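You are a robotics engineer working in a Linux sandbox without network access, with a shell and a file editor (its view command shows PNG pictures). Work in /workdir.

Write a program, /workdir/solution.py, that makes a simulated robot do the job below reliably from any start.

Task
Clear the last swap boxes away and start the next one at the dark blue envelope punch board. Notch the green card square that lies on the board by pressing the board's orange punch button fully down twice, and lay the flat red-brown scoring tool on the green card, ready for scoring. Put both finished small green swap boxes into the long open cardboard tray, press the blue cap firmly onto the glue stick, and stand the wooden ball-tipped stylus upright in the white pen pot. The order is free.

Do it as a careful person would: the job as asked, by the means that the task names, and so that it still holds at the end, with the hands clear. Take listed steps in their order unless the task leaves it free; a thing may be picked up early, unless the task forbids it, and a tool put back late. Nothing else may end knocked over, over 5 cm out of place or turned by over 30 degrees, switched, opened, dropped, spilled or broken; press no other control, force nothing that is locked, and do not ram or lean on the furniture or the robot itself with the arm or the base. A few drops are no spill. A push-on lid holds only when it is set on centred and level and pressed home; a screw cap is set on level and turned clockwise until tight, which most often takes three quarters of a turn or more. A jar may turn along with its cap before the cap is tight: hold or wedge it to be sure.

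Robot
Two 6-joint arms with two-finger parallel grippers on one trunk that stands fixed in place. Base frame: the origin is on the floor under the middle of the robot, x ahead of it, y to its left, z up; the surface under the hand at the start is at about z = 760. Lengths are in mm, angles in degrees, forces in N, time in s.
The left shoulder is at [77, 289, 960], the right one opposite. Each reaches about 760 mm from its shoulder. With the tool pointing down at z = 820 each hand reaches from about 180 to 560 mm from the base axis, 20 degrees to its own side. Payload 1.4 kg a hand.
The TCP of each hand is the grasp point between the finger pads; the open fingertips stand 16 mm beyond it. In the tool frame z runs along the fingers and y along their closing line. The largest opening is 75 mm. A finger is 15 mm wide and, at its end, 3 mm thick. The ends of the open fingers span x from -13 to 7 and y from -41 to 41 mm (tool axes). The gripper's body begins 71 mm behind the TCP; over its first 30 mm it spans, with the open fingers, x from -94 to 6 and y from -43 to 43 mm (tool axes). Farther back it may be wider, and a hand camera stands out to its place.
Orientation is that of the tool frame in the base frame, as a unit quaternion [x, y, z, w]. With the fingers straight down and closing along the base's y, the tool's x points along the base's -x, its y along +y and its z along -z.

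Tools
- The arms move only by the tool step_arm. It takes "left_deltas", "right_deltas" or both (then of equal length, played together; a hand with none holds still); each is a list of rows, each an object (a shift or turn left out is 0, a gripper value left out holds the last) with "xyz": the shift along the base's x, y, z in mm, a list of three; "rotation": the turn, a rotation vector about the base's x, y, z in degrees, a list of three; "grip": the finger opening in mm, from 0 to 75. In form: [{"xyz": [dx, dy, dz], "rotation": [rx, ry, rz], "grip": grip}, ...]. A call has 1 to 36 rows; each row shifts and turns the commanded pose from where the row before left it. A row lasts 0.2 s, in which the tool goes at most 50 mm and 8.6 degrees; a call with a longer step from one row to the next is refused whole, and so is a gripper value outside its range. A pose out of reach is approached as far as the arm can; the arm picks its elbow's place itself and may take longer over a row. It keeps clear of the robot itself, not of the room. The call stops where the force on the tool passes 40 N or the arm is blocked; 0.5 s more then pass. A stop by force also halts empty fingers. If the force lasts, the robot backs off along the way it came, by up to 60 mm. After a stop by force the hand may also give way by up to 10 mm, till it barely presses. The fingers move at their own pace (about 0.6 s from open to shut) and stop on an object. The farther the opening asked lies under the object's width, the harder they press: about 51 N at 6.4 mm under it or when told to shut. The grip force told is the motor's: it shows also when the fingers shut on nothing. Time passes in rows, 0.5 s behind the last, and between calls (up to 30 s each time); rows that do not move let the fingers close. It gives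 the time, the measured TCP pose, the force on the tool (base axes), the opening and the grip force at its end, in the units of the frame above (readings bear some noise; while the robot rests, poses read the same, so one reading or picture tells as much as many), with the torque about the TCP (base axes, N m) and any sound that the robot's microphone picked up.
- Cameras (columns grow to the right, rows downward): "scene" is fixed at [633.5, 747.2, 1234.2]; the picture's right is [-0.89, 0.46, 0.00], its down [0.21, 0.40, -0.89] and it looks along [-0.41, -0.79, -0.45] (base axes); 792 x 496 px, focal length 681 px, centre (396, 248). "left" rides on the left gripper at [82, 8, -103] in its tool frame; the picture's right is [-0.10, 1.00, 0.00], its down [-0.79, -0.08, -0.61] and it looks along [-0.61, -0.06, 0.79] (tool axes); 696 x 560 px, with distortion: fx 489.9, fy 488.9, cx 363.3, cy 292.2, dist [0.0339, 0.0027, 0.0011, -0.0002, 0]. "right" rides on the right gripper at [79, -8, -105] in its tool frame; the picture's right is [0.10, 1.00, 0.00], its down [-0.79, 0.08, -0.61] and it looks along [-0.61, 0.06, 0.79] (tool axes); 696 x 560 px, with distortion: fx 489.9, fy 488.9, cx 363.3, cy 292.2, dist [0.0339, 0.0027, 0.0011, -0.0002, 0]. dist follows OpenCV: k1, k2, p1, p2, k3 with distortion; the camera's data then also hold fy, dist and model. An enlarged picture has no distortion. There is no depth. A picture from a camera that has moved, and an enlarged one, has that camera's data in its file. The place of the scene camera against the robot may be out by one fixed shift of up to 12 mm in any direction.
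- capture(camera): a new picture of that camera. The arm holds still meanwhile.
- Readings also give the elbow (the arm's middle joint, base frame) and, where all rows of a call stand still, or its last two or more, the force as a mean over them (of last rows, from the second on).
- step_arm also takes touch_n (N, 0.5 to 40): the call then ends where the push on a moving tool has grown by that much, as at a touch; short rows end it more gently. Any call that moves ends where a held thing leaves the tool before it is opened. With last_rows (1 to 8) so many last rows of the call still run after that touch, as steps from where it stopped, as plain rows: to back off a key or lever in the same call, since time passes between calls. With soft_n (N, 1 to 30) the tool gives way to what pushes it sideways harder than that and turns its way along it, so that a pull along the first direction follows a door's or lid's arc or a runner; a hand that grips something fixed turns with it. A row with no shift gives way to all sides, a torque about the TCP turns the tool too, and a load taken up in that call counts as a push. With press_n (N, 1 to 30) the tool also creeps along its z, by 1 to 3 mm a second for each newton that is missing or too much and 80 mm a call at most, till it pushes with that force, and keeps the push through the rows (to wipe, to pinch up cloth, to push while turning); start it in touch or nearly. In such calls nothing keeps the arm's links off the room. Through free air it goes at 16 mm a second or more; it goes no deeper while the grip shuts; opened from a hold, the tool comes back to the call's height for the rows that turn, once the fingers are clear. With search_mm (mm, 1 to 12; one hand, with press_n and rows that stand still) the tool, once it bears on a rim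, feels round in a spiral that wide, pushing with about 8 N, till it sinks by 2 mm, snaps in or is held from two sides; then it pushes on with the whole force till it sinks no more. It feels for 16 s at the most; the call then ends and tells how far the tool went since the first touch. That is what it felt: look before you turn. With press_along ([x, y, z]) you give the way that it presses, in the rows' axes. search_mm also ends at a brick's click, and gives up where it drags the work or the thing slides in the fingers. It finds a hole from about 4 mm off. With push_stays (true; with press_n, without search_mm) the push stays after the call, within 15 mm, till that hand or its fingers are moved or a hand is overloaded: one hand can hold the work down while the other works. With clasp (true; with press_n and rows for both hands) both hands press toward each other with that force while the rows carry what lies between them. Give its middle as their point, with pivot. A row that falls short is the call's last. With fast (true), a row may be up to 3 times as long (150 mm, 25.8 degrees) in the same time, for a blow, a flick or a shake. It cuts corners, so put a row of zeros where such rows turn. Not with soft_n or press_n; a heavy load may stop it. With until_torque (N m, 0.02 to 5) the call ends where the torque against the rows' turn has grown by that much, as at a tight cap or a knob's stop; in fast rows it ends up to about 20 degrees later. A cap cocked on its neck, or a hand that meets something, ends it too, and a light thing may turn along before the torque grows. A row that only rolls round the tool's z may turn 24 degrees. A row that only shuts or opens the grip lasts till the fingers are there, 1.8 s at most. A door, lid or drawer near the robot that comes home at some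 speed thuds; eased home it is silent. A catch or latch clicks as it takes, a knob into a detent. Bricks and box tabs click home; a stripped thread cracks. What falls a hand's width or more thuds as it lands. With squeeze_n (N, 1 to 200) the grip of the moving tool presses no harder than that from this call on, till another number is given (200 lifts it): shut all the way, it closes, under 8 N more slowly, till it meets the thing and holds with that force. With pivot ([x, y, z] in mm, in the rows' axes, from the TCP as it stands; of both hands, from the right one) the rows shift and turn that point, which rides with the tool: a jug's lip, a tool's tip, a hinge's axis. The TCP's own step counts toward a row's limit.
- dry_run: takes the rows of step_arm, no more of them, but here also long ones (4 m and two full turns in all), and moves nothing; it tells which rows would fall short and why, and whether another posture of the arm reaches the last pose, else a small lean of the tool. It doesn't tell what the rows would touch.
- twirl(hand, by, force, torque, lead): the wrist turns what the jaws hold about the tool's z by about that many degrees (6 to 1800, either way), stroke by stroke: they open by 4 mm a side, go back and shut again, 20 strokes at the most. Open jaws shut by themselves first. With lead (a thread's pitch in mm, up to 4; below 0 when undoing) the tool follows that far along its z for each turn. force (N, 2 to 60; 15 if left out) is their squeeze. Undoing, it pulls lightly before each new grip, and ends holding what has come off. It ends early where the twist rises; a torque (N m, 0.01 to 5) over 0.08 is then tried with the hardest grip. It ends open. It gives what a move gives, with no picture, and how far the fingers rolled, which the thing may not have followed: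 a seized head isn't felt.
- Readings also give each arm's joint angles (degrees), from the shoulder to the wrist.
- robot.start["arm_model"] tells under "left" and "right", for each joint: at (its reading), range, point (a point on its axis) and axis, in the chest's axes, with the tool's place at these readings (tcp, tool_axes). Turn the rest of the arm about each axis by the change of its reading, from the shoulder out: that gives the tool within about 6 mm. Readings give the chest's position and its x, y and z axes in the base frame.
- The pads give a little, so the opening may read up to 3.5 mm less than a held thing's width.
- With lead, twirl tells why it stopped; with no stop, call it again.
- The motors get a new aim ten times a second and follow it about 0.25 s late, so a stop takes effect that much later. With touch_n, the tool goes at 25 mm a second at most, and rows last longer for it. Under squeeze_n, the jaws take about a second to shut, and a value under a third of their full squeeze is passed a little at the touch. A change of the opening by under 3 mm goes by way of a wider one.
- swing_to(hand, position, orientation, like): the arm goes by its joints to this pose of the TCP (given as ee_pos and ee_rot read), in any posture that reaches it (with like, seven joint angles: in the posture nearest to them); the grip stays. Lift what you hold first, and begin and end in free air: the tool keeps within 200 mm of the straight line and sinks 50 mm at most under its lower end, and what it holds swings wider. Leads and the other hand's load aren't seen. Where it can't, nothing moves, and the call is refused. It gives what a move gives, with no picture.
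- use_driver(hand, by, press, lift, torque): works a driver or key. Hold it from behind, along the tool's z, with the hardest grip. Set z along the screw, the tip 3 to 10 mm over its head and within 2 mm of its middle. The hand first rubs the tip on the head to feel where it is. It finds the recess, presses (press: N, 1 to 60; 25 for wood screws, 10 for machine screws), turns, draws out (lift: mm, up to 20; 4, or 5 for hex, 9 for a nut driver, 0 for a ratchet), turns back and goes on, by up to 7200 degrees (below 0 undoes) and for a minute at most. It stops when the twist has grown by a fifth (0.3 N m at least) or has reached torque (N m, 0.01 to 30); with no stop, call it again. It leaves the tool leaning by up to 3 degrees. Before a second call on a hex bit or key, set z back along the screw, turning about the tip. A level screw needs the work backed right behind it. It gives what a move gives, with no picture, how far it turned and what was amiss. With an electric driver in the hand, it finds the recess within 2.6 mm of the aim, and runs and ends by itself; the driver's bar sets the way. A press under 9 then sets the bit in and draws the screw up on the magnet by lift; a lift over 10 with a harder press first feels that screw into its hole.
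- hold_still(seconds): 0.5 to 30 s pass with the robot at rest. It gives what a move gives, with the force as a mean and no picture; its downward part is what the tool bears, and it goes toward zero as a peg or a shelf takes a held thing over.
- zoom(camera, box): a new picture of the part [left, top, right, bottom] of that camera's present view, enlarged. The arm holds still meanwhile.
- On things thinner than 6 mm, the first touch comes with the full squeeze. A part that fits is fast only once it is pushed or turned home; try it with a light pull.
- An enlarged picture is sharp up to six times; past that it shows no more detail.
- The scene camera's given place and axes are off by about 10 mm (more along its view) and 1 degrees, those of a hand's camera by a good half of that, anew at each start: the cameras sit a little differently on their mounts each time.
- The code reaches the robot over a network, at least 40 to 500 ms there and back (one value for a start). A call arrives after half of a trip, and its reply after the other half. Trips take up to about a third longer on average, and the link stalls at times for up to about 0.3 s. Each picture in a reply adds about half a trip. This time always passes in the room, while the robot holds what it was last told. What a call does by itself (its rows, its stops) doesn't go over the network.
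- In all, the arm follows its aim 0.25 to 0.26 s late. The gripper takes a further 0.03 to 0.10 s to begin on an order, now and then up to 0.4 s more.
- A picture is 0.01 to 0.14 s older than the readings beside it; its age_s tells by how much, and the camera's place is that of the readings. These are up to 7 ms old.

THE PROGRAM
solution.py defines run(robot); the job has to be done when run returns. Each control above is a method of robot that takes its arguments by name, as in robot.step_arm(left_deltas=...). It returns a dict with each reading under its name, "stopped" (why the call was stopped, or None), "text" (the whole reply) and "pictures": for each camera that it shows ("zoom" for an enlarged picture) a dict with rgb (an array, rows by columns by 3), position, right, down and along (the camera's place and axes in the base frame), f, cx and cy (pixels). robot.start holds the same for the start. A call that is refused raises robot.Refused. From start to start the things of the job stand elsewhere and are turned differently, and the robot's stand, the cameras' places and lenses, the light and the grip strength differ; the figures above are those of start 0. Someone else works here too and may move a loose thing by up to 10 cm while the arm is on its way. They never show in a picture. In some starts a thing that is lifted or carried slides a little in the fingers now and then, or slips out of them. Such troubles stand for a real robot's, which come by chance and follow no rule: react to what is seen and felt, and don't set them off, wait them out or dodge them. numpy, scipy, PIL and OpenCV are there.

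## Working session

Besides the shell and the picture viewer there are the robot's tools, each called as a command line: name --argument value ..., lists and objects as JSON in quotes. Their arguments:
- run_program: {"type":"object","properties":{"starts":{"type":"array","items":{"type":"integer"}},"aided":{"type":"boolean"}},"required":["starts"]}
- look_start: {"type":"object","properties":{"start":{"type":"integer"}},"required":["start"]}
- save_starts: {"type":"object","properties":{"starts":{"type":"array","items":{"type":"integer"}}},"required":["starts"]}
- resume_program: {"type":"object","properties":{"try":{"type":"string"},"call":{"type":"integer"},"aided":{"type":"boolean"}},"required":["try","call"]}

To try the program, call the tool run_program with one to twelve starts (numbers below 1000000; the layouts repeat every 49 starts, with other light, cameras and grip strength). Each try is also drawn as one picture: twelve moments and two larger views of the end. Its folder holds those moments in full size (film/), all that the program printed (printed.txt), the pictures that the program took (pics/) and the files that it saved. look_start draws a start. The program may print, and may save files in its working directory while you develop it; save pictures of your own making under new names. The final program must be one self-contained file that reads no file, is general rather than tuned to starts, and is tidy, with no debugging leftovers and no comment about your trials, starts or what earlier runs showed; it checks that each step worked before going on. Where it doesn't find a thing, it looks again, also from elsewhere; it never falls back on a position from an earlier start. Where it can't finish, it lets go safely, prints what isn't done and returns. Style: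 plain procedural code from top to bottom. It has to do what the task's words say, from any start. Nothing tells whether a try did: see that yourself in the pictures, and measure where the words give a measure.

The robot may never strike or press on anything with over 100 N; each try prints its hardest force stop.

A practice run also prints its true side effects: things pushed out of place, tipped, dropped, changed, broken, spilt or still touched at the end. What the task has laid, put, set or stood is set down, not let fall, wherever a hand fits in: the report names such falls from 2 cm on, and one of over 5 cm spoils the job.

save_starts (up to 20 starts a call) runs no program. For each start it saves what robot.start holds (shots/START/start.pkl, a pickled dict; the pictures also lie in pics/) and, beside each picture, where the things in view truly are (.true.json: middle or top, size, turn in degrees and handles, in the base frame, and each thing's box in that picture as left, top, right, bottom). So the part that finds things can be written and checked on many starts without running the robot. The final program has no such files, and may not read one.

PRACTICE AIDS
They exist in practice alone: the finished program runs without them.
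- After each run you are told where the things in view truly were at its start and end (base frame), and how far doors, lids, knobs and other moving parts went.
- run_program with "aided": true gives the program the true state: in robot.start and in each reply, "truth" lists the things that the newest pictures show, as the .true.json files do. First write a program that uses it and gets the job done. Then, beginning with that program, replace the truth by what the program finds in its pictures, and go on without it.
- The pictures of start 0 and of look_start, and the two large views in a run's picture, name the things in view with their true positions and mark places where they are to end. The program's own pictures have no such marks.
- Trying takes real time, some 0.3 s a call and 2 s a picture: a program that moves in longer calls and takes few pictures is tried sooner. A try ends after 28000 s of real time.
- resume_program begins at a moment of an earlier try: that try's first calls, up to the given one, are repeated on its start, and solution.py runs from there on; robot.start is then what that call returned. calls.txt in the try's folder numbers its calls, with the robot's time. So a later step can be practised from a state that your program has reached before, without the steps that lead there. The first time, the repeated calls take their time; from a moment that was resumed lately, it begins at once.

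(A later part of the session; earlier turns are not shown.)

```bash
cd /workdir && cat dev/core.py
```

```text
from types import SimpleNamespace

import cv2
import numpy as np
from scipy.optimize import least_squares
from scipy.spatial.transform import Rotation

TABLE = 760.0
CARD_TOP, CARD_SIDE = TABLE + 8.7, 104.35
HANDS = ("left", "right")
JOINTS = [0, 1, 3, 4, 5, 6]
UP = np.array([0.0, 0.0, 1.0])
EMPTY = np.zeros((0, 4))


class Trouble(Exception):
    """A step did not work."""


# ---------------------------------------------------------------- geometry

def turn(rotvec):
    return Rotation.from_rotvec(rotvec, degrees=True).as_matrix()


def rotvec(matrix):
    return Rotation.from_matrix(matrix).as_rotvec(degrees=True)


def heading(yaw):
    a = np.radians(yaw)
    return np.stack([np.cos(a), np.sin(a), 0 * a], -1)


def bearing(vector):
    return np.degrees(np.arctan2(vector[..., 1], vector[..., 0]))


def wrap(angle, period=360.0):
    return (angle + period / 2) % period - period / 2


def attitude(yaw, tilt, roll=0.0):
    """Tool axes with the fingers leaning by tilt from straight down toward yaw, and by roll to the side of it."""
    angles = np.stack(np.broadcast_arrays(yaw, roll, 180.0 - tilt), -1)
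    return Rotation.from_euler("ZXY", angles.reshape(-1, 3), degrees=True).as_matrix().reshape(angles.shape + (3,))


def apply(matrix, vector):
    return np.einsum("...ij,...j->...i", matrix, vector)


def combinations(*values):
    return [grid.ravel() for grid in np.meshgrid(*values)]


def circle(radius, z, count=36):
    return radius * heading(np.arange(count) * 360 / count) + z * UP


def rectangle(length, width, z, step=1000.0):
    """Points round a level rectangle: its corners, and more at about that step."""
    corners = np.array([(1, 1, 1), (-1, 1, 1), (-1, -1, 1), (1, -1, 1), (1, 1, 1)]) * [length / 2, width / 2, z]
    return np.vstack([np.linspace(a, b, int(np.linalg.norm(b - a) / step) + 1, endpoint=False) for a, b in zip(corners, corners[1:])])


# ---------------------------------------------------------------- arm model

def make_arm(start, hand):
    model, chest = start["arm_model"][hand], np.array(start["chest position"])
    axes = np.array(model["axis"])[JOINTS]
    arm = SimpleNamespace(
        hand=hand, zero=np.array(model["at"])[JOINTS], limits=np.array(model["range"])[JOINTS],
        points=np.array(model["point"])[JOINTS] + chest, axes=axes / np.linalg.norm(axes, axis=1)[:, None],
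        tcp=np.array(model["tcp"]) + chest, tool=Rotation.from_matrix(np.array(model["tool_axes"]).T).as_matrix(),
        offsets=np.zeros(6), mount=np.zeros(6), foot=np.zeros(6), slack=np.zeros(6), lead=np.zeros(6), load=EMPTY)
    place, axes = read_pose(start, hand)
    picture = start["pictures"][hand]
    arm.eye = axes.T @ (picture["position"] - place)
    arm.eye_axes = axes.T @ picture_axes(picture)
    arm.lens, arm.size = picture_lens(picture), np.array(picture["rgb"].shape[1::-1])
    return arm


SAG = np.array([0, 0.0008, 0.0015, 0.006, 0.006, 0])
BACKLASH = np.array([0.15, 0, 0, 0.05, 0.05, 0.04])
STIFFNESS = np.array([80.0, 80.0, 80.0, 10.0, 10.0, 10.0])
FRICTION = np.array([0.17, 0.74, 0.27, 0.45, 0.33, 0.4]) + BACKLASH


def forward(arm, q):
    """TCP, tool axes, joint points and joint axes for joint angles q (one set or many)."""
    rot, shift, points, axes = np.broadcast_to(np.eye(3), q.shape[:-1] + (3, 3)), 0.0, [], []
    for j in range(6):
        points.append(rot @ arm.points[j] + shift)
        axes.append(rot @ arm.axes[j])
        rot = rot @ turn((q[..., j:j + 1] - arm.zero[j]) * arm.axes[j])
        shift = points[j] - rot @ arm.points[j]
    return rot @ arm.tcp + shift, rot @ arm.tool, np.stack(points, -2), np.stack(axes, -2)


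def inverse(arm, place, axes, seed=None):
    """Joint angles for tool poses, and how far they fall short."""
    if seed is None:
        out = bearing(place - apply(axes, np.array([44.0, 0, 167])) - arm.points[0])
        roll = wrap(bearing(axes[..., 1]) - 90 - out)
        sign = arm.axes[0][2]
        seed = np.stack(np.broadcast_arrays(sign * out, 30.0, 80.0, 50.0, 90.0, -sign * roll), -1)
    q = np.clip(seed, *arm.limits.T)
    for _ in range(16):
        tcp, tool, points, pivots = forward(arm, q)
        miss = np.concatenate([place - tcp, 3 * rotvec(axes @ np.swapaxes(tool, -1, -2))], -1)
        rate = np.concatenate([np.radians(np.cross(pivots, tcp[..., None, :] - points)), 3 * pivots], -1)
        step = np.linalg.solve(rate @ np.swapaxes(rate, -1, -2) + 0.01 * np.eye(6), apply(rate, miss)[..., None])[..., 0]
        q = np.clip(q + step / np.maximum(1, np.abs(step).max(-1, keepdims=True) / 20), *arm.limits.T)
    return q, np.linalg.norm(miss, axis=-1)


def joint_errors(arm, q):
    """True minus read joint angles: the calibrated offsets and the wrist's sag under the hand."""
    tcp, tool, points, axes = forward(arm, q)
    lever = np.cross((tcp + apply(tool, np.array([-40.0, 0, -110])))[..., None, :] - points, -UP)
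    return arm.offsets + SAG * (lever * axes).sum(-1)


def read_pose(readings, hand):
    return np.array(readings[hand + "_ee_pos"]), Rotation.from_quat(readings[hand + "_ee_rot"]).as_matrix()


def read_joints(readings, hand):
    return np.array(readings[hand + "_joint angles"])[JOINTS]


def corrected(arm, q, slack, place, axes):
    """Where a frame that rides on the hand, read at this place with these axes, truly is."""
    read_tcp, read_tool = forward(arm, q)[:2]
    tcp, tool = forward(arm, q - slack + joint_errors(arm, q))[:2]
    change, lean = tool @ np.swapaxes(read_tool, -1, -2), turn(arm.foot[3:])
    return arm.points[0] + arm.foot[:3] + (tcp + apply(change, place - read_tcp) - arm.points[0]) @ lean.T, lean @ change @ axes


def true_pose(arm, q):
    return corrected(arm, q, 0.0, *forward(arm, q)[:2])


def hand_pose(job, arm):
    return corrected(arm, read_joints(job.now, arm.hand), arm.slack, *read_pose(job.now, arm.hand))


def joints_now(job, arm):
    return inverse(arm, *read_pose(job.now, arm.hand), read_joints(job.now, arm.hand))[0] - arm.slack


def joints_for(arm, place, axes, seed=None):
    """Readings at which the hand is truly at this pose, and how far that falls short."""
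    lean = turn(arm.foot[3:])
    place, axes = arm.points[0] + (place - arm.points[0] - arm.foot[:3]) @ lean, lean.T @ axes
    q = inverse(arm, place, axes, seed)[0]
    errors = joint_errors(arm, q)
    shifted = SimpleNamespace(**{**vars(arm), "limits": arm.limits + arm.offsets[:, None]})
    q, short = inverse(shifted, place, axes, q)
    return q - errors, short


# ---------------------------------------------------------------- room for the hand

BODY = np.array([(x, y, -88, 25) for x in (-14, -44, -74) for y in (-24, 24)]
                + [(-44, 0, -135, 40), (-44, 0, -190, 55), (25, 0, -120, 12), (55, 0, -118, 14), (88, 0, -114, 27)], float)
FINGER_BALLS = np.array([(-3, 2, 7, 6), (-4, 3, -7, 9), (-9, 5, -25, 13), (-5, 8, -46, 13), (-28, 8, -46, 16),
                         (-5, 12, -62, 13), (-35, 12, -62, 13), (-66, 12, -62, 14)], float)
STAND = np.array([153.0, 420.0, 847.0])
STAND_BALLS = np.array([(x, side * y, z, radius) for side in (-1, 1) for x, y, z, radius in (
    (-76, 31, -53, 46), (-3, 51, -68, 27), (-3, 30, -18, 27), (101, 0, -118, 21), (-44, 0, -135, 65))], float)
KEEP_OFF = np.array([[0, 0, 38, 0, 10, 0], [0, 0, 8, 0, 10, 0]])
HOVER = 60.0
RIMS = {"tray": rectangle(197, 127, 28, 10), "pot": circle(39, 98, 24)}
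POSTS = {"pot": (42, 108), "stick": (14, 88), "cap": (14, 29), "box": (30, 20), "button": (24, 22), "card": (90, 6)}


def kind_of(name):
    return name.split()[-1]


def obstacles(job, at):
    """The known things as upright cylinders: x, y, radius, top. Of the thing at which the hand works, only a rim."""
    posts = [(*arm.points[0][:2], 55.0, 1010.0) for arm in job.arms.values()] + job.clutter
    for name, thing in job.things.items():
        kind = kind_of(name)
        if kind in POSTS and name != at:
            posts.append((*thing.place[:2], POSTS[kind][0], thing.place[2] + POSTS[kind][1]))
        elif kind in RIMS:
            posts += [(x, y, 2.0, z) for x, y, z in placed(RIMS[kind], thing)]
    return np.array(posts)


def placed(points, thing):
    return thing.place + points @ turn(thing.yaw * UP).T


def clearance(job, places, axes, opening, at=None, load=EMPTY):
    """How far the hand and its load stay from the table and the known things.

    Where it works at a thing, that thing does not count, and the fingers may touch the table.
    """
    balls = np.vstack([BODY, FINGER_BALLS, FINGER_BALLS * [1, -1, 1, 1], load])
    slides = np.repeat([0, 0.5, -0.5, 0], [len(BODY), len(FINGER_BALLS), len(FINGER_BALLS), len(load)])
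    middles = places[:, None] + np.einsum("nij,bj->nbi", axes, balls[:, :3])
    middles += slides[:, None] * (np.reshape(opening, (-1, 1)) * axes[:, :, 1])[:, None]
    gaps = np.full(middles.shape[:2], np.inf)
    for x, y, radius, top in obstacles(job, at):
        aside, above = np.hypot(middles[..., 0] - x, middles[..., 1] - y) - radius, middles[..., 2] - top
        gaps = np.minimum(gaps, np.hypot(np.maximum(aside, 0), np.maximum(above, 0)) + np.minimum(np.maximum(aside, above), 0))
    low = len(BODY) if at else len(balls)
    gaps[:, :low] = np.minimum(gaps[:, :low], middles[:, :low, 2] - TABLE - 5)
    return (gaps - balls[:, 3]).min(1)


def off_stand(arm, q):
    """How far the hand is from where the robot halts it before its own stand."""
    places, axes = forward(arm, q)[:2]
    middles = places[:, None] + np.einsum("nij,bj->nbi", axes, STAND_BALLS[:, :3])
    return (np.linalg.norm(np.maximum(np.abs(middles) - STAND, 0), axis=-1) - STAND_BALLS[:, 3]).min(1)


YAW, TILT, ROLL, ASIDE, OPENING, LIKING = range(3, 9)


def make_ways(place, yaw, tilt, roll, aside, opening, liking):
    """Ways to work at a thing, as rows: the TCP and attitude in its frame, a shift to the side, the opening, a liking."""
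    return np.stack(np.broadcast_arrays(*np.moveaxis(place, -1, 0), yaw, tilt, roll, aside, opening, liking), -1)


def stance(thing, ways):
    place = placed(ways[..., :3] + ways[..., ASIDE, None] * heading(ways[..., YAW] + 90), thing)
    return place, attitude(thing.yaw + ways[..., YAW], ways[..., TILT], ways[..., ROLL])


def rate(job, arm, name, ways, hover):
    """Score ways to work at a thing by the room that they leave the hand and the joints; -inf where one will not do."""
    rows, back = np.unique(ways.reshape(-1, ways.shape[-1]).round(1), axis=0, return_inverse=True)
    places, axes = stance(job.things[name], rows)
    room, ease = np.minimum(clearance(job, places, axes, rows[:, OPENING], name), 15), np.zeros(len(rows))
    for rise in (hover, 0):
        live = np.flatnonzero(room > 1)
        if len(live):
            q, short = joints_for(arm, places[live] + rise * UP, axes[live])
            spare = np.minimum(q - arm.limits[:, 0] - KEEP_OFF[0], arm.limits[:, 1] - q - KEEP_OFF[1]).min(1)
            room[live] = np.min([room[live], np.where(short < 0.5, 1.5 * spare, -1), 1.5 * off_stand(arm, q) + 1], 0)
            ease[live] = -np.abs(q - [0, 0, 100, 0, 90, 0]) @ [0, 0, 0.03, 0, 0.05, 0.02]
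    scores = np.where(room > 1, room + ease - np.abs(rows[:, TILT:OPENING]) @ [0.06, 0.5, 0.35] + rows[:, LIKING], -np.inf)
    return scores[back.ravel()].reshape(ways.shape[:-1])


# ---------------------------------------------------------------- moving

def send(job, arm, rows, **options):
    before = read_joints(job.now, arm.hand)
    job.now = job.robot.step_arm(**{arm.hand + "_deltas": rows}, **options)
    arm.slack = np.clip(arm.slack + read_joints(job.now, arm.hand) - before, -BACKLASH, BACKLASH)
    return job.now["stopped"]


def drive(job, arm, aims, grip=None, rest=0, **options):
    """Command a list of joint angles, and keep track of how far the command leads the arm."""
    places, axes = forward(arm, np.vstack([joints_now(job, arm) + arm.lead, aims]))[:2]
    rows = []
    for shift, spin in zip(np.diff(places, axis=0), rotvec(axes[1:] @ np.swapaxes(axes[:-1], 1, 2))):
        parts = int(max(np.linalg.norm(shift) / 45, np.linalg.norm(spin) / 8)) + 1
        rows += [{"xyz": (shift / parts).tolist(), "rotation": (spin / parts).tolist()} for _ in range(parts)]
    if grip is not None:
        rows[0]["grip"] = float(grip)
    rows += [{}] * rest
    for first in range(0, len(rows), 36):
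        stopped = send(job, arm, rows[first:first + 36], **options)
        if stopped or "out of reach" in job.now["text"] or "commanded pose is now" in job.now["text"]:
            arm.lead = np.zeros(6)
            raise Trouble(stopped or "the arm fell short of its aim")
    arm.lead = aims[-1] - joints_now(job, arm)


def follow(job, arm, path, **options):
    """Drive through a list of joint readings, leading the command by what friction holds back."""
    lags = [np.clip(arm.lead, -FRICTION, FRICTION)]
    for step in np.diff(np.vstack([joints_now(job, arm), path]), axis=0):
        lags.append(np.clip(lags[-1] + 2 * step, -FRICTION, FRICTION))
    drive(job, arm, path + lags[1:], **options)


def push(job, arm, shift, pace=5.0, **options):
    """Shift the commanded pose, whether or not the hand can follow."""
    aim = joints_now(job, arm) + arm.lead
    place, axes = forward(arm, aim)[:2]
    count = int(np.linalg.norm(shift) / pace) + 1
    places = place + np.arange(1, count + 1)[:, None] / count * shift
    drive(job, arm, inverse(arm, places, np.tile(axes, (count, 1, 1)), np.tile(aim, (count, 1)))[0], **options)


def bear(job, arm, force, rows=4, **options):
    """Command the joints as far beyond where they stand as it takes to press with this force."""
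    q = joints_now(job, arm)
    tcp, _, points, axes = forward(arm, q)
    lead = np.degrees(np.cross(axes, tcp - points) @ force / 1000 / STIFFNESS)
    drive(job, arm, q + np.linspace(arm.lead, lead, rows + 1)[1:], **options)


def set_grip(job, arm, opening, **options):
    aim = joints_now(job, arm) + arm.lead
    send(job, arm, [{"grip": float(opening)}, {}], **options)
    arm.lead = aim - joints_now(job, arm)
    return job.now[arm.hand + "_opening"]


def eased(count):
    """Shares of a way for count rows, with a gentle start and end."""
    speed = np.minimum(1, np.minimum(np.arange(1, count + 1), np.arange(count, 0, -1)) / 2.5)
    return np.cumsum(speed)[:, None] / speed.sum()


def row_count(length, pace):
    return int(np.ceil(length / pace + 1.6)) if length > 0.4 * pace else 1


def paced(arm, path, pace=32.0):
    """A path of joint readings, cut into rows of a length that the arm can follow."""
    places, axes = forward(arm, path)[:2]
    steps = np.maximum(np.linalg.norm(np.diff(places, axis=0), axis=1),
                       5 * np.linalg.norm(rotvec(axes[1:] @ np.swapaxes(axes[:-1], 1, 2)), axis=1))
    way = np.r_[0, np.cumsum(steps + 1e-6)]
    shares = eased(row_count(way[-1], pace))[:, 0]
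    return np.column_stack([np.interp(shares * way[-1], way, angles) for angles in path.T])


def swing(job, arm, place, axes, **options):
    """Go to a true pose by the joints, in an arc that is high enough to clear what stands on the table."""
    end, short = joints_for(arm, place, axes)
    if short > 2:
        raise Trouble("out of reach")
    start, share = joints_now(job, arm), np.linspace(0, 1, 41)[:, None]
    bounds = np.min([start, end, arm.limits[:, 0] + 8], 0), np.max([start, end, arm.limits[:, 1] - 8], 0)
    arc, opening = np.minimum(1, 5 * np.minimum(share, 1 - share)), max(job.now[arm.hand + "_opening"], options.get("grip", 0))
    best, most = None, -np.inf
    for rise in (0, 4, 8, 14, 22, 32):
        along = share if rise < 8 else np.clip(1.25 * share - 0.125, 0, 1)
        path = np.clip(start + along * (end - start) - arc * [0, rise, 0.3 * rise, -rise, 0, 0], *bounds)
        room = np.minimum(clearance(job, *true_pose(arm, path), opening, load=arm.load), 3 * off_stand(arm, path) + 5)
        spare = (room - np.minimum(22, np.minimum(room[0] - 3 + 80 * share, room[-1] + 77 - 80 * share)[:, 0])).min()
        if spare > most + 1:
            best, most = path, spare
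        if spare >= 0:
            break
    if most < -20:
        raise Trouble("there is no free way for the hand")
    follow(job, arm, paced(arm, best), **options)


def line(job, arm, place, axes=None, pace=20.0, **options):
    """Go to a true pose in a straight line."""
    here, now = hand_pose(job, arm)
    spin = np.zeros(3) if axes is None else rotvec(axes @ now.T)
    share = eased(row_count(max(np.linalg.norm(place - here), 5 * np.linalg.norm(spin)), pace))
    seed = np.tile(read_joints(job.now, arm.hand), (len(share), 1))
    path = joints_for(arm, here + share * (place - here), turn(share * spin) @ now, seed)[0]
    follow(job, arm, path, **options)


def sink(job, arm, place, step=4.0, give=5.0):
    """Go down to a true place in short steps that make up for straying, or till the hand bears on something.

    Gives the height that is left.
    """
    radius = np.linalg.norm((place - arm.points[0])[:2])
    across = np.cross(UP, heading(bearing(place - arm.points[0]))) * arm.axes[0][2]
    miss, lag = place - hand_pose(job, arm)[0], 0.0
    for _ in range(40):
        if miss[2] > -1.5 or lag > give:
            break
        stuck = np.sign(miss @ across) * FRICTION[0] - np.clip(arm.lead[0], -FRICTION[0], FRICTION[0])
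        nudge = 0.6 * np.radians(stuck) * radius * across * (abs(miss @ across) > 0.0012 * radius)
        drop, before = min(-miss[2], step), miss[2]
        push(job, arm, np.r_[0.7 * miss[:2], -drop] + nudge, rest=1)
        miss = place - hand_pose(job, arm)[0]
        lag = max(0.0, lag + drop - (miss[2] - before) - 0.5)
    return -miss[2]


def park(job, arm):
    side = np.sign(arm.points[0][1])
    swing(job, arm, arm.points[0] * [1, 1, 0] + 250 * heading(45 * side) + 990 * UP, attitude(45.0 * side, 0.0))


def take_turn(job, arm):
    """Park the arm that worked last, if it is the other one."""
    if job.busy is not arm:
        park(job, job.busy)
    job.busy = arm
    return arm


def note(job, arm, *more):
    p,R=hand_pose(job,arm); n=job.now; h=arm.hand
    snd=[l for l in n['text'].split('\n') if l.startswith('heard')]
    print('%.0f'%n['time'],h[0],*more,p,'F',np.array(n.get(h+'_mean force',n[h+'_wrist_force'])),'o',n[h+'_opening'],(n['stopped'] or '')[:70],*snd,file=job.out)


# ---------------------------------------------------------------- pictures

def picture_axes(picture):
    return Rotation.from_matrix(np.column_stack([picture["right"], picture["down"], picture["along"]])).as_matrix()


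def picture_lens(picture):
    return np.array([[picture["f"], 0, picture["cx"]], [0, picture.get("fy", picture["f"]), picture["cy"]], [0, 0, 1]])


def make_view(picture, arm, readings):
    """A picture without lens distortion, with its colours as logarithmic ratios."""
    lens, rgb = picture_lens(picture), np.ascontiguousarray(picture["rgb"])
    if picture.get("dist") is not None:
        rgb = cv2.undistort(rgb, lens, np.array(picture["dist"], float))
    logs = np.log(cv2.GaussianBlur(rgb.astype(np.float32), (0, 0), 0.8) + 4)
    view = SimpleNamespace(rgb=rgb, lens=lens, light=logs[..., 1], red=logs[..., 0] - logs[..., 1],
                           blue=logs[..., 2] - logs[..., 1], arm=arm,
                           read=(np.array(picture["position"], float), picture_axes(picture)))
    view.place, view.axes = view.read
    view.free = np.pad(np.ones(np.subtract(rgb.shape[:2], 8), np.uint8), 4)
    if arm:
        view.q, view.slack = read_joints(readings, arm.hand), arm.slack
        view.opening = readings[arm.hand + "_opening"]
        locate_view(view)
    return view


FINGER = [np.array(part, float) for part in (
    [(4, -1, 19), (4, 4, 19), (-9, -1, 19), (-9, 4, 19), (8, -1, -8), (8, 8, -8), (-16, -1, -8), (-16, 8, -8)],
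    [(8, -1, -8), (8, 8, -8), (-16, -1, -8), (-16, 8, -8), (9, -1, -72), (9, 26, -52), (9, 29, -72), (-50, -1, -72)])]
RAIL = np.array([(x, y, z) for x in (-94, 9) for y in (-75, 75) for z in (-64, -100)], float)


def hand_pixels(view, points, mount):
    """Where points given in the tool frame show in that hand's camera."""
    arm = view.arm
    eye = SimpleNamespace(lens=view.lens, place=arm.eye + arm.eye_axes @ mount[:3], axes=arm.eye_axes @ turn(mount[3:]))
    return project(eye, points)


def locate_view(view):
    """Give a hand camera's view its true place, and mark what the gripper hides."""
    place, axes = corrected(view.arm, view.q, view.slack, *view.read)
    view.place, view.axes = place + axes @ view.arm.mount[:3], axes @ turn(view.arm.mount[3:])
    view.free = np.pad(np.ones(np.subtract(view.rgb.shape[:2], 12), np.uint8), 6)
    for part in [(part + [0, view.opening / 2, 0]) * [1, side, 1] for part in FINGER for side in (-1, 1)] + [RAIL]:
        pixels = np.clip(hand_pixels(view, part, view.arm.mount), -2e4, 2e4).astype(np.int32)
        cv2.fillConvexPoly(view.free, cv2.convexHull(pixels), 0)


def snap(job, arm):
    return make_view(job.robot.capture(camera=arm.hand)["pictures"][arm.hand], arm, job.now)


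def enlarged(job, arm, target, half):
    """An enlarged picture from the hand, of so many pixels to either side of a target."""
    place, axes = hand_pose(job, arm)
    eye = SimpleNamespace(arm=arm, lens=arm.lens)
    middle = np.clip(hand_pixels(eye, (target - place) @ axes, arm.mount), half, arm.size - half).astype(int)
    picture = job.robot.zoom(camera=arm.hand, box=[*(middle - half).tolist(), *(middle + half).tolist()])["pictures"]["zoom"]
    return make_view(picture, arm, job.now)


def sample(image, pixels):
    return cv2.remap(image.astype(np.float32), pixels.astype(np.float32), None, cv2.INTER_LINEAR, borderMode=cv2.BORDER_REPLICATE)


def project(view, points):
    seen = (points - view.place) @ view.axes @ view.lens.T
    return seen[..., :2] / np.maximum(seen[..., 2:], 1e-3)


def on_level(view, pixels, z):
    """Where the rays through these pixels meet the level z."""
    rays = np.concatenate([pixels, np.ones_like(pixels[..., :1])], -1) @ np.linalg.inv(view.lens).T @ view.axes.T
    return view.place + rays * (z - view.place[2]) / np.minimum(rays[..., 2:], -1e-3)


def looking_at(arm, target, axes, distance, lift=18.0):
    """The TCP from which the hand camera sees target, lift degrees above its picture's middle."""
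    ray = arm.eye_axes @ [0, -np.sin(np.radians(lift)), np.cos(np.radians(lift))]
    return target - apply(axes, arm.eye + distance * ray)


def blobs(mask, least=30):
    """The outlines of a mask's patches."""
    found = cv2.findContours(mask.astype(np.uint8), cv2.RETR_EXTERNAL, cv2.CHAIN_APPROX_NONE)[0]
    return [outline[:, 0] for outline in found if cv2.contourArea(outline) >= least]


def in_the_clear(view, pixels, margin=3):
    clear = cv2.erode(view.free, np.ones((2 * margin + 1,) * 2, np.uint8))
    return clear[pixels[:, 1], pixels[:, 0]] > 0


# ---------------------------------------------------------------- calibration

def card_corners(view):
    """The pixels of the green card's four corners, or None."""
    best, most = None, 4500.0
    for outline in blobs((view.red < -0.4) & (view.blue < 0.12) & (view.free > 0), 400):
        area = cv2.contourArea(on_level(view, outline * 1.0, CARD_TOP)[:, :2].astype(np.float32))
        if most < area < 17000:
            best, most = outline, area
    if best is None:
        return None
    outward = np.roll(best, -4, 0) - np.roll(best, 4, 0)
    outward = outward[:, ::-1] * [-1, 1] / np.maximum(1, np.linalg.norm(outward, axis=1))[:, None]
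    across = (best[:, None] + outward[:, None] * np.linspace(-5, 5, 41)[:, None]).astype(np.float32)
    rgb = cv2.remap(view.rgb.astype(np.float32), across, None, cv2.INTER_LINEAR, borderMode=cv2.BORDER_REPLICATE)
    green = rgb[..., 1] - rgb[..., 0]
    inside, outside = green[:, :6].mean(1), green[:, -6:].mean(1)
    share = ((green - outside[:, None]) / np.maximum(inside - outside, 1)[:, None]).clip(0, 1).mean(1)
    on_board = rgb[:, -6:, 2].mean(1) > rgb[:, -6:, 1].mean(1)
    edge = (best + outward * (10.25 * share[:, None] - 5.125))[on_board & in_the_clear(view, best, 5)]
    if len(edge) < 100:
        return None
    flat = on_level(view, edge, CARD_TOP)
    run = flat[8:] - flat[:-8]
    yaw = bearing(heading(4 * bearing(run[np.linalg.norm(run, axis=1) < 15])).sum(0)) / 4
    lines = []
    for normal in heading(yaw + np.arange(0, 360, 90)):
        out, along = flat[4:-4] @ normal, flat[4:-4] @ np.cross(UP, normal)
        side = (out > out.max() - 9) & (np.abs(run @ normal) < 0.3 * np.linalg.norm(run, axis=1))
        if side.sum() < 20 or np.ptp(along[side]) < 35:
            return None
        dx, dy, x, y = cv2.fitLine(edge[4:-4][side].astype(np.float32), cv2.DIST_HUBER, 0.5, 0.01, 0.001).ravel()
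        lines.append(np.cross([x, y, 1.0], [x + dx, y + dy, 1.0]))
    corners = np.cross(lines, np.roll(lines, 1, 0))
    corners = corners[:, :2] / corners[:, 2:]
    flat = on_level(view, corners, CARD_TOP)
    sides = np.linalg.norm(flat - np.roll(flat, 1, 0), axis=1)
    return corners if np.abs(np.log(sides / CARD_SIDE)).max() < 0.25 else None


def card_pose(view, corners):
    flat = on_level(view, corners, CARD_TOP)
    return flat.mean(0), bearing(heading(4 * bearing(flat - np.roll(flat, 1, 0))).sum(0)) / 4


SPREAD = np.array([0.001, 0.4, 0.5, 3.0, 3.0, 3.5, 3.5, 3.5, 3.5, 0.35, 0.35, 0.35, 4.0, 1.0, 3.0, 0.15, 0.2, 0.3])
SIDE_SPREAD = 0.3
SHIFT_SIGMA, SHAPE_SIGMA = 0.5, 0.2


def set_errors(arm, x):
    """Joint offsets, camera mount and foot pose; the foot takes up the wrist's offsets, as the TCP reads about true."""
    side = np.sign(arm.points[0][1])
    arm.offsets, arm.mount = x[:6], x[6:12]
    arm.foot = x[12:] + [3.7 * x[3], 0, -4.0, 0.22 * side, -0.8, -0.3 * side * x[4]]


def calibrate(sightings):
    """Fit the arms' joint offsets, camera mounts and feet to every picture of the card."""
    arms = [seen[0][0].arm for seen in sightings]
    spread = np.r_[np.tile(SPREAD, len(arms)), 30, 30, 20, SIDE_SPREAD]
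    middles, yaws = zip(*[card_pose(*one) for seen in sightings for one in seen])
    guess = np.r_[np.median(middles, 0)[:2], bearing(heading(4 * np.array(yaws)).sum(0)) / 4, CARD_SIDE]

    def misses(x):
        card_x, card_y, yaw, side = guess + (x * spread)[-4:]
        out = []
        for arm, own, seen in zip(arms, (x * spread)[:-4].reshape(len(arms), -1), sightings):
            set_errors(arm, own)
            views, corners = zip(*seen)
            places, axes = corrected(arm, *map(np.array, zip(*[(view.q, view.slack, *view.read) for view in views])))
            flat = np.array([on_level(SimpleNamespace(lens=views[0].lens, place=place + rot @ own[6:9],
                                                      axes=rot @ turn(own[9:12])), pixels, CARD_TOP)
                             for place, rot, pixels in zip(places, axes, corners)])
            local = ((flat - [card_x, card_y, 0]) @ turn(yaw * UP))[..., :2]
            miss = local - np.sign(local - local.mean(1, keepdims=True)) * side / 2
            shift = miss.mean(1, keepdims=True)
            out += [(shift / SHIFT_SIGMA).ravel(), ((miss - shift) / SHAPE_SIGMA).ravel()]
        return np.concatenate(out)

    x = np.zeros(len(spread))
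    for scale in (30.0, 2.0):
        x = least_squares(lambda x: np.r_[np.arcsinh(misses(x) / scale) * scale, x], x, max_nfev=25).x
    return guess + (x * spread)[-4:], np.sqrt(np.mean(misses(x) ** 2))


def card_stations(arm, card, count=8):
    """Hand poses that see the card and differ as much as can be in their joint angles."""
    yaw, tilt, height = [a.ravel() for a in np.meshgrid(np.arange(-100, 101, 20.0), np.arange(-20, 41, 10.0), [900.0, 950.0, 1000.0])]
    axes = attitude(bearing(card - arm.points[0]) + yaw, tilt)
    near, far = looking_at(arm, card, axes, 0, 9.0), looking_at(arm, card, axes, 1, 9.0)
    distance = (height - near[:, 2]) / (far - near)[:, 2]
    places = near + distance[:, None] * (far - near)
    q, short = joints_for(arm, places, axes)
    room = np.minimum(q - arm.limits[:, 0], arm.limits[:, 1] - q).min(1)
    good = np.flatnonzero((short < 0.5) & (room > 6) & (distance > 0) & (distance < 400) & (places[:, 0] > 190) & (np.abs(q[:, 4] - 90) < 45))
    chosen = [good[np.argmin(distance[good])]]
    while len(chosen) < count:
        chosen.append(good[np.argmax(np.linalg.norm(q[good, None] - q[chosen], axis=2).min(1))])
    return [(places[i], axes[i]) for i in sorted(chosen, key=lambda i: q[i, 5])]
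```

```bash
cd /workdir && cat dev/steps.py && cat dev/aided.py dev/sight.py solution.py dev/show.py dev/load.py dev/truth.py
```

```text
from core import *
from sight import *


# ---------------------------------------------------------------- ways to take things and to set them down

ROUND = np.arange(0, 360, 10.0)
AHEAD = np.array([1.0, 0.0, 0.0])
CAP_SEAT = 60.0
SPARE = 16.0


def tips_at(along, yaw, tilt, roll, aside, width, gap, depth, liking=0.0):
    """Grips with the fingertips a gap above a thing's foot, and the pads, at that depth beyond the TCP, over its axis."""
    axes = attitude(yaw, tilt, roll)
    pads = apply(axes, np.array([-2.0, 0.0, depth])) * [1, 1, 0]
    place = np.outer(along, AHEAD) - pads + np.outer(gap + np.abs(axes[:, 2]) @ [7.5, 10.0, 16.0], UP)
    return make_ways(place, yaw, tilt, roll, aside, width + SPARE + 2 * np.abs(aside), liking)


def width_in(grips):
    """How wide the thing is between the fingers."""
    return grips[..., OPENING] - SPARE - 2 * np.abs(grips[..., ASIDE])


def box_grips():
    yaw, tilt = combinations(ROUND[::9], np.arange(0, 46, 3.0))
    return tips_at(0 * yaw, yaw, tilt, 0, 0, np.where(yaw % 180, 54, 36), 4, 9)


def cap_grips():
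    return tips_at(*combinations(0, ROUND, np.arange(0, 49, 3.0)), 0, 0, 25.5, 9, 7)


def stylus_grips():
    along, *rest = combinations([-40, 0, 27], [0, 180], np.arange(-24, 43, 6.0), [-14, -7, 0, 7, 14], [-14, -7, 0, 7, 14])
    return tips_at(along, *rest, 7, 0, 11, -3.0 * (along > 0))


def tool_grips():
    along, *rest = combinations([-28, -5, 15], [0, 180], np.arange(-15, 36, 5.0), [-5, 0, 5], [-20, -10, 0, 10, 20])
    return tips_at(along, *rest, 18, 0, 13, -0.15 * np.abs(along + 5))


def laid(grips, spots, yaws):
    """For each grip, the ways to set the thing down as it lay, at any of the spots and turned by any of the yaws."""
    spot, yaw = combinations(np.arange(len(spots)), yaws)
    grips = grips[:, None]
    places = np.array(spots)[spot] + apply(turn(np.outer(yaw, UP)), grips[..., :3])
    return make_ways(places, (grips[..., YAW] + yaw) % 360, grips[..., TILT], grips[..., ROLL], 0, width_in(grips) + SPARE, 0)


def box_drops(job, name, grips):
    """Into either half of the tray, or into the half that the other box has left free."""
    tray, other = job.things["tray"], job.things.get("second box" if name == "first box" else "first box")
    sides = [-np.sign((other.place - tray.place) @ heading(tray.yaw))] if other and in_tray(job, other) else [-1, 1]
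    return laid(grips, [(45 * side, 0, 4) for side in sides], ROUND)


def cap_drops(job, name, grips):
    return laid(grips, [CAP_SEAT * UP], ROUND)


def stylus_drops(job, name, grips):
    """With the free end near the middle of the pot's floor, and the held end leaning a little away from the hand."""
    end = np.where(grips[:, :1] > 15, -1, 1)
    foot = apply(np.swapaxes(attitude(*grips[:, YAW:ASIDE].T), 1, 2), 54 * end * AHEAD + 4.5 * UP - grips[:, :3]) * [1, 0, 1]
    yaw, lean, gap = combinations(ROUND[::2], [10.0, 20.0], [2.0, 9.0, 15.0])
    forwards = end * np.cos(np.radians(grips[:, YAW, None]))
    tilt = grips[:, TILT, None] - (90 - lean) * forwards
    spot = np.outer(4 + gap, UP) + (0.5 * lean * forwards)[..., None] * heading(yaw)
    return make_ways(spot - apply(attitude(yaw, tilt), foot.round()[:, None]), yaw, tilt, 0, 0, 7 + SPARE, -0.3 * (lean + gap))


def toward_ruler(job):
    card = job.things["card"]
    return bearing(job.things["button"].place - card.place) - card.yaw


def tool_drops(job, name, grips):
    """Onto the card, more or less along the ruler that bears the button."""
    return laid(grips, [-4 * heading(toward_ruler(job))], toward_ruler(job) + np.r_[60:121:10, 240:301:10])


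def board_drops(job, name, grips):
    """Onto the board beside the card, where either hand can take the thing anew."""
    ruler = toward_ruler(job)
    return laid(grips, [90 * heading(ruler + side) - 12 * heading(ruler) for side in (-90, 90)], ruler + np.r_[-40:41:20, 140:221:20])


HANDLING = {
    "box": SimpleNamespace(grips=box_grips(), touch=0, squeeze=20, goal="tray", drops=box_drops, hover=HOVER,
                           load=[(0, 10, 33)]),
    "cap": SimpleNamespace(grips=cap_grips(), touch=0, squeeze=40, goal="stick", drops=cap_drops, hover=45,
                           load=[(0, 14, 19)]),
    "stylus": SimpleNamespace(grips=stylus_grips(), touch=5, squeeze=30, goal="pot", drops=stylus_drops, hover=115,
                              load=[(-50, 4, 6), (0, 4, 6), (50, 4, 6)]),
    "tool": SimpleNamespace(grips=tool_grips(), touch=5, squeeze=30, goal="card", drops=tool_drops, hover=HOVER,
                            load=[(-48, 3, 10), (0, 3, 10), (48, 3, 10)]),
}


def in_tray(job, thing):
    tray = job.things["tray"]
    return (np.abs((thing.place - tray.place) @ turn(tray.yaw * UP))[:2] < [90, 60]).all()


def best_grip(job, name):
    """The arm and grip that suit both where a thing lies and its goal, or else a halt on the board."""
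    how = HANDLING[kind_of(name)]
    takes = [(arm, rate(job, arm, name, how.grips, HOVER)) for arm in job.arms.values()]
    for goal, drops, hover in ((how.goal, how.drops, how.hover), ("card", board_drops, HOVER)):
        best, plan = -np.inf, None
        for arm, scores in takes:
            good = np.argsort(-scores)[:min(400, np.isfinite(scores).sum())]
            if len(good):
                scores = scores[good] + rate(job, arm, goal, drops(job, name, how.grips[good]), hover).max(1)
                if scores.max() > best:
                    best, grip = scores.max(), how.grips[good[scores.argmax()]]
                    plan = SimpleNamespace(name=name, arm=arm, grip=grip, goal=goal, drops=drops, hover=hover)
        if plan:
            return plan
    raise Trouble("no hand has room for the " + name)


def best_way(job, arm, name, ways, hover):
    scores = rate(job, arm, name, ways, hover)
    if scores.max() == -np.inf:
        raise Trouble("the hand has no room at the " + name)
    return ways[scores.argmax()]


# ---------------------------------------------------------------- taking and setting down

def holds(job, plan):
    return -6 < job.now[plan.arm.hand + "_opening"] - width_in(plan.grip) < 4


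def pick(job, name):
    """Take a thing and lift it; gives the plan for it."""
    how = HANDLING[kind_of(name)]
    for _ in range(4):
        plan = best_grip(job, name)
        arm = take_turn(job, plan.arm)
        place, axes = stance(job.things[name], plan.grip)
        swing(job, arm, place + HOVER * UP, axes, grip=plan.grip[OPENING], rest=1)
        if look_again(job, arm, name) < 8:
            break
    else:
        raise Trouble(f"the {name} does not stay in its place")
    place, axes = stance(job.things[name], plan.grip)
    line(job, arm, place + 24 * UP, axes, rest=1)
    if sink(job, arm, place - how.touch * UP) > how.touch + 5:
        raise Trouble(f"the fingers met something on their way down to the {name}")
    if how.touch and plan.grip[ROLL]:
        set_grip(job, arm, width_in(plan.grip) + 6)
        push(job, arm, -3 * UP)
    set_grip(job, arm, 0, squeeze_n=how.squeeze)
    note(job, arm, "shut", name)
    if not holds(job, plan):
        raise Trouble("the fingers missed the " + name)
    plan.origin, job.held = job.things.pop(name), plan
    place, axes = hand_pose(job, arm)
    plan.foot = (plan.origin.place - place) @ axes * [1, 0, 1]
    arm.load = np.array([(*(placed(x * AHEAD + z * UP, plan.origin) - place) @ axes * [1, 0, 1], radius) for x, z, radius in how.load])
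    line(job, arm, place + HOVER * UP, axes)
    return plan


def bring(job, plan):
    """Carry the held thing over its goal, looking whether that is still there; gives the hand's pose to set it down."""
    for _ in range(4):
        way = best_way(job, plan.arm, plan.goal, plan.drops(job, plan.name, plan.grip[None])[0], plan.hover)
        place, axes = stance(job.things[plan.goal], way)
        swing(job, plan.arm, place + plan.hover * UP, axes, rest=1)
        if look_again(job, plan.arm, plan.goal) < 8:
            break
    else:
        raise Trouble(f"the {plan.goal} does not stay in its place")
    if not holds(job, plan):
        raise Trouble(f"the {plan.name} has slipped out")
    return stance(job.things[plan.goal], way)


def release(job, plan):
    """Open the fingers and lift the hand clear."""
    arm = plan.arm
    place, axes = hand_pose(job, arm)
    set_grip(job, arm, width_in(plan.grip) + SPARE)
    job.held, arm.load = None, EMPTY
    line(job, arm, place + 45 * UP, axes, pace=12)


def set_down(job, plan, place, axes):
    line(job, plan.arm, place + 14 * UP, axes, rest=1)
    left = sink(job, plan.arm, place + (1 if plan.name == 'tool' else -1) * UP)
    note(job, plan.arm, "down", left)
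    if left > 14:
        raise Trouble(f"the {plan.name} met something on its way down")
    release(job, plan)


def move_thing(job, name):
    plan = pick(job, name)
    set_down(job, plan, *bring(job, plan))


# ---------------------------------------------------------------- the cap

CAP_RADIUS, STICK_RADIUS = 12.75, 12.0


def cylinder_axis(view, middle, radius, heights):
    """Where a dark upright cylinder near that middle stands, from the bearings of its two sides at these heights."""
    for reach in (5.0, 1.5):
        across, bearings = heading(bearing(middle - view.place) + 90), []
        steps = radius + np.arange(-reach, reach, 0.05)
        for side in (-1, 1):
            points = middle + side * steps[:, None] * across + heights[:, None, None] * UP
            rise = np.gradient(cv2.GaussianBlur(sample(view.rgb[..., 0], project(view, points)), (0, 0), 2.5, sigmaY=0.5), axis=1)
            edge = (np.clip(rise - 0.5 * rise.max(1, keepdims=True), 0, None) + 1e-6) * (np.abs(steps - steps[rise.argmax(1), None]) < 0.6)
            bearings.append(bearing(middle + side * np.median(edge @ steps / edge.sum(1)) * across - view.place))
        half = wrap(bearings[1] - bearings[0]) / 2
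        middle = view.place + radius / np.sin(np.radians(half)) * heading(bearings[0] + half) + (middle - view.place)[2] * UP
    return middle


def cap_offset(job, plan):
    """How far the stick stands beside the held cap, from an enlarged picture."""
    place, axes = hand_pose(job, plan.arm)
    cap, stick = place + axes @ plan.foot, job.things["stick"].place
    view = enlarged(job, plan.arm, (cap + stick + 60 * UP) / 2, 90)
    cap = cylinder_axis(view, cap, CAP_RADIUS, np.linspace(2, 7, 21))
    stick = cylinder_axis(view, stick, STICK_RADIUS, np.linspace(50, 55, 21))
    return cap, stick


# ---------------------------------------------------------------- the button

def clicked(job):
    return "click" in job.now["text"].split("heard:", 1)[-1] and "heard:" in job.now["text"]


def press_button(job):
    """Press the button once, harder each time till it clicks home, and let it come up again."""
    ways = tips_at(*combinations(0, ROUND, 21), 0, 0, -SPARE, 24, 16)
    for _ in range(4):
        arm = take_turn(job, min(job.arms.values(), key=lambda arm: np.linalg.norm(job.things["button"].place - arm.points[0])))
        way = best_way(job, arm, "button", ways, HOVER)
        place, axes = stance(job.things["button"], way)
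        swing(job, arm, place + HOVER * UP, axes, grip=0, rest=1, squeeze_n=200)
        if look_again(job, arm, "button") < 8:
            break
    else:
        raise Trouble("the button does not stay in its place")
    place, axes = stance(job.things["button"], way)
    along = attitude(bearing(place - arm.points[0]), 18.0)[:, 2]
    line(job, arm, place + 14 * UP, axes, rest=1)
    sink(job, arm, place - 8 * UP)
    note(job, arm, "on button")
    pressed = False
    for force in (28, 41, 28, 45, 28, 49):
        try:
            bear(job, arm, force * along, rows=4 if force < 30 else 2, rest=4)
        except Trouble:
            pass
        pressed = clicked(job)
        note(job, arm, "press", force)
        if pressed:
            break
    bear(job, arm, 0 * along)
    line(job, arm, place + 30 * UP, axes)
    if not pressed:
        raise Trouble("the button did not click")
import sys,pickle,os
from steps import *
from lib import Log
np.set_printoptions(precision=1,suppress=True,linewidth=200)
NAMES={'orange punch button':'button','cardboard tray':'tray','glue stick':'stick','glue stick cap':'cap','scoring tool':'tool','ball stylus':'stylus','pen pot':'pot','card square':'card','swap box':'box'}
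def truths(r):
    T={'clutter':[]}
    for t in sorted((t for t in r['truth'] if 'centre' in t),key=lambda t:-t['centre'][1]):
        if t['name']=='circle punch': T['clutter']=[(t['centre'][0]+dx,t['centre'][1]+dy,25,822) for dx in (-30,0,30) for dy in (0,-109)]
        if t['name'] not in NAMES or (t['name']=='card square' and t['centre'][2]<766): continue
        n=NAMES[t['name']]; p=np.array(t['centre']); yaw=t.get('yaw',0)
        p[2]={'button':768.7,'card':768.7}.get(n) or t['foot_top_z'][0]
        if n=='box': n='second box' if 'first box' in T else 'first box'
        T[n]=SimpleNamespace(place=p,yaw=yaw,t=t)
    return T
parks={'left':np.array([260,400,980.]),'right':np.array([260,-400,980.])}
def home(job,arm,**k): swing(job,arm,parks[arm.hand],attitude(20 if arm.hand=='left' else -20,0),**k)
def begin(robot,state=None):
    rb=Log(robot); job=SimpleNamespace(robot=rb,now=rb.start)
    job.out=open('out.txt','w',buffering=1)
    if state:
        job.arms,job.things,job.shift=pickle.load(open(state,'rb'))
        for a in job.arms.values(): a.lead=getattr(a,'lag',None) if not hasattr(a,'lead') else a.lead
        job.things=truths({'truth':[t.t for t in job.things.values()]}); job.things.pop('clutter'); job.clutter=[(523+dx,-275+dy,25,822) for dx in (0,30) for dy in (0,-109)]
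        for t in job.things.values(): t.place=t.place+job.shift
        job.busy=job.arms['left']; job.held=None
        for a in job.arms.values(): a.load=EMPTY; a.lens=picture_lens(pickle.load(open('/workdir/shots/34/start.pkl','rb'))['pictures'][a.hand]); a.size=np.array([696,560])
        return job
    A=job.arms={h:make_arm(rb.start,h) for h in HANDS}; job.things=truths(rb.start); job.clutter=job.things.pop('clutter'); job.busy=A['left']; job.held=None
    c=job.things['card'].place*[1,1,0]+CARD_TOP*UP
    park(job,A['left']); S=[]
    for h in ('right','left'):
        arm=A[h]; seen=[]
        for p,ax in card_stations(arm,c):
            s=swing(job,arm,p,ax,rest=1); v=snap(job,arm); k=card_corners(v)
            if k is not None: seen.append((v,k))
        S.append(seen); park(job,arm)
    card,res=calibrate(S); print(card,res,[len(s) for s in S],[(a.offsets,a.mount,a.foot) for a in A.values()],file=job.out)
    job.shift=np.r_[card[:2]-c[:2],0]
    for t in job.things.values(): t.place=t.place+job.shift
    pickle.dump((job.arms,job.things,job.shift),open('state.pkl','wb')); print('calls',len(rb.log)-1,file=job.out)
    return job
def tell(job,arm,*more):
    p,R=hand_pose(job,arm); n=job.now; h=arm.hand
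    snd=[l for l in n['text'].split('\n') if 'sound' in l or 'heard' in l]
    print(*more,p,'tilt %.1f'%np.degrees(np.arccos(-R[2,2])),'F',np.array(n.get(h+'_mean force',n[h+'_wrist_force'])),'o',n[h+'_opening'],n['stopped'] or '',*snd,file=job.out)
def see(job,cam): return truths(job.robot.capture(camera=cam))
from core import *
def look_again(job, arm, name):
    import aided
    T=aided.truths(job.robot.capture(camera=arm.hand))
    old=job.things[name]
    c=[t for n,t in T.items() if kind_of(n)==kind_of(name)]
    if not c: print('not seen',name,file=job.out); return 0
    t=min(c,key=lambda t:np.linalg.norm(t.place+job.shift-old.place)); t.place=t.place+job.shift
    d=np.linalg.norm(t.place-old.place)
    if d>3: print('moved',name,old.place,t.place,file=job.out)
    job.things[name]=t
    return d
import sys; sys.path.insert(0,'/workdir/dev')
from aided import *
np.set_printoptions(precision=2)
def run(robot):
    job=begin(robot,'/workdir/runs/009_start34/state.pkl')
    plan=pick(job,'cap'); arm=plan.arm
    p,ax=bring(job,plan)
    line(job,arm,p+36*UP,ax,rest=1); sink(job,arm,p+26*UP)
    for i in range(10):
        c,s=cap_offset(job,plan); h,A=hand_pose(job,arm); d=(s-c)*[1,1,0]
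        job.things['stick'].place=s
        p=(h+d)*[1,1,0]+p[2]*UP
        print(i,'cap in hand',(c-h)@A,'stick',s,'off',d@turn(bearing(s-arm.points[0])*UP),file=job.out)
        tr=[]
        for z in (22,18,14,10):
            left=sink(job,arm,p+z*UP); tr.append(((hand_pose(job,arm)[0]-p)@turn(bearing(s-arm.points[0])*UP)).round(1).tolist())
            if left>2: break
        note(job,arm,'peck',tr)
        if i==9: break
        line(job,arm,p+36*UP,ax,pace=12); line(job,arm,p+29*UP,ax,rest=1); sink(job,arm,p+26*UP)
    for f in (3,6,10,14):
        bear(job,arm,-f*UP,rest=3); note(job,arm,f)
    plan.foot=plan.foot
    c,s=cap_offset(job,plan); print(c,s,file=job.out)
    bear(job,arm,-1*UP,rest=1); release(job,plan); see(job,'right')
    job.robot.save()
import sys,pickle,glob,numpy as np
np.set_printoptions(precision=1,suppress=True,linewidth=200)
run=sys.argv[1]; h=sys.argv[2]; a,b=float(sys.argv[3]),float(sys.argv[4])
L=pickle.load(open(glob.glob(f'/workdir/runs/{run}*/log.pkl')[0],'rb'))
t=0
for i,(n,k,r) in enumerate(L):
    t=r.get('time',t)
    if not a<=t<=b: continue
    if 'time' not in r: print(i,n,k); continue
    rows=k.get(h+'_deltas',[])
    print(i,'%.0f'%t,len(rows),np.sum([x.get('xyz',[0,0,0]) for x in rows],0),np.array(r[h+'_ee_pos']),np.array(r[h+'_joint angles']),np.array(r[h+'_wrist_force']),r[h+'_opening'],(r['stopped'] or '')[:80],*[l[:250] for l in r['text'].split('\n') if not l.startswith(('left_','right_','left j','right j','chest','time','stop'))])
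import sys; sys.path.insert(0,'/workdir/dev')
import core, pickle, glob
from core import *
np.set_printoptions(precision=2,suppress=True,linewidth=200)
def load(run):
    L=pickle.load(open(run+'/log.pkl','rb')); st=L[0][2]
    A={h:make_arm(st,h) for h in HANDS}; V=[]; last=st
    for i,(n,k,r) in enumerate(L):
        if 'time' in r:
            for h in HANDS: A[h].slack=np.clip(A[h].slack+read_joints(r,h)-read_joints(last,h),-BACKLASH,BACKLASH)
            last=r
        for c in r['pictures']:
            h=k['camera'] if c=='zoom' else c
            if h in HANDS: v=make_view(r['pictures'][c],A[h],last); v.rd=last; v.call=i; v.zoom=c=='zoom'; v.truth=r.get('truth'); V.append(v)
    return L,A,V
def calibrated(run,most=8):
    L,A,V=load(run)
    S=[[(v,e) for v in V if v.arm.hand==h and v.opening>73 and not v.zoom for e in [card_corners(v)] if e is not None][:most] for h in HANDS]
    S=[s for s in S if s]
    card,res=calibrate(S)
    for v in V: locate_view(v)
    return L,A,V,card,res,S
import json,glob,pickle,numpy as np
def things(s):
    out=[]
    for c in ['scene','left','right']:
        for t in json.load(open(f'/workdir/shots/{s}/pics/000_{c}.true.json'))['things']:
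            t2={k:v for k,v in t.items() if k!='box'}
            if t2 not in out: out.append(t2)
    return out
if __name__=='__main__':
  from collections import defaultdict
  D=defaultdict(list)
  for s in range(39):
    for t in things(s):
        if 'centre' in t: D[t['name']].append((s,t))
  for n,l in D.items():
    print(n,len(l))
    if n in ('swap box','glue stick','glue stick cap','scoring tool','ball stylus','pen pot','envelope punch board','cardboard tray','orange punch button'):
        print('   ', ' | '.join(f"{s}:{int(t['centre'][0])},{int(t['centre'][1])},{int(t['centre'][2])} {int(t.get('yaw',0))}" for s,t in l))
        print('   sizes', set(tuple(t.get('size',[])) for s,t in l))
```

```bash
cd /workdir && cat runs/025_start34/out.txt | head -120; ls runs/025_start34
```

```text
81 r shut cap [540.96 -72.37 790.44] F [-1.66 -1.37  1.24] o 24.3 
0 cap in hand [ 7.54  0.26 26.56] stick [544.9   14.43 764.  ] off [-6.17 -0.17  0.  ]
94 r peck [[0.5, 0.1, 18.5], [0.5, 0.1, 18.5], [0.5, -0.2, 16.4]] [538.6   10.12 866.87] F [6.1 4.2 1.1] o 24.3 
1 cap in hand [ 7.61  0.16 26.52] stick [544.52  14.47 764.  ] off [-0.5  -0.14  0.  ]
107 r peck [[0.7, 0.4, 20.5], [5.4, 1.2, 19.4], [0.7, 0.2, 14.8], [-2.1, 0.1, 8.5]] [535.72   9.18 858.96] F [3.1 2.1 1.4] o 24.3 
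2 cap in hand [ 7.31  0.19 26.67] stick [544.66  14.97 764.  ] off [1.82 0.16 0.  ]
114 r peck [[0.7, -0.6, 24.7]] [538.64  10.65 875.16] F [-4.4 -3.9 -0.1] o 24.3 
3 cap in hand [ 7.37  0.16 26.65] stick [544.89  14.59 764.  ] off [-0.   -1.52  0.  ]
128 r peck [[-0.0, 0.9, 23.2], [1.1, -0.8, 16.2], [1.1, -0.2, 15.5], [-5.7, -0.4, 3.7]] [533.32   6.93 854.23] F [ 2.3  1.2 -0.4] o 24.3 
4 cap in hand [ 7.65  0.08 26.47] stick [543.29  13.35 764.  ] off [-1.19 -0.87  0.  ]
137 r peck [[0.7, 1.1, 21.3], [2.2, 0.0, 20.4]] [538.44  10.52 870.91] F [5.7 3.6 2.3] o 24.3 
5 cap in hand [ 7.43  0.04 26.6 ] stick [543.03  14.23 764.  ] off [ 1.67 -0.3   0.  ]
142 r peck [[1.2, 0.0, 25.5]] [537.2   10.92 876.  ] F [-3.  -2.1  0.8] o 24.3 
6 cap in hand [ 7.59  0.11 26.51] stick [543.36  14.21 764.  ] off [ 1.28 -0.88  0.  ]
156 r peck [[0.2, 0.1, 21.9], [2.2, -0.6, 20.0], [-1.9, -0.5, 12.6], [-2.6, -0.3, 11.4]] [534.58   8.44 861.92] F [-4.3 -2.2  0.3] o 24.3 
7 cap in hand [ 7.32  0.05 26.68] stick [543.56  13.83 764.  ] off [-1.    0.39  0.  ]
166 r peck [[0.3, -0.2, 22.0], [2.0, 0.3, 19.4], [-5.6, 0.5, 10.3], [-5.6, 0.5, 10.3]] [531.52   7.11 860.77] F [6.1 3.6 0.8] o 24.3 
8 cap in hand [ 7.29  0.38 26.7 ] stick [543.52  14.13 764.  ] off [ 0.7  -0.43  0.  ]
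179 r peck [[0.4, -0.3, 22.9], [3.8, -0.1, 15.6], [2.7, -0.2, 15.5], [2.6, 0.4, 14.8]] [538.53  11.46 865.26] F [4.8 3.6 5. ] o 24.3 
9 cap in hand [ 7.61  0.2  26.5 ] stick [543.23  14.49 764.  ] off [0.78 0.21 0.  ]
190 r peck [[-0.5, -0.6, 23.0], [1.5, -0.9, 18.7], [4.2, -0.5, 15.3], [-2.5, 0.1, 1.7]] [534.35   9.03 852.16] F [6.9 5.3 1.6] o 24.3 
192 r 3 [532.22   7.66 851.7 ] F [-5.51 -3.3   1.68] o 24.3 
194 r 6 [531.02   7.18 850.25] F [-5.09 -3.9   4.05] o 24.3 
196 r 10 [530.18   7.17 848.29] F [-2.31 -1.48  7.99] o 24.3 
198 r 14 [531.11   8.15 845.03] F [ 2.36  1.53 12.04] o 24.3  heard: snap
[537.63  12.02 818.47] [534.57  10.01 764.  ]
calls.txt
film
film.png
log.pkl
out.txt
pics
printed.txt
solution.py
```

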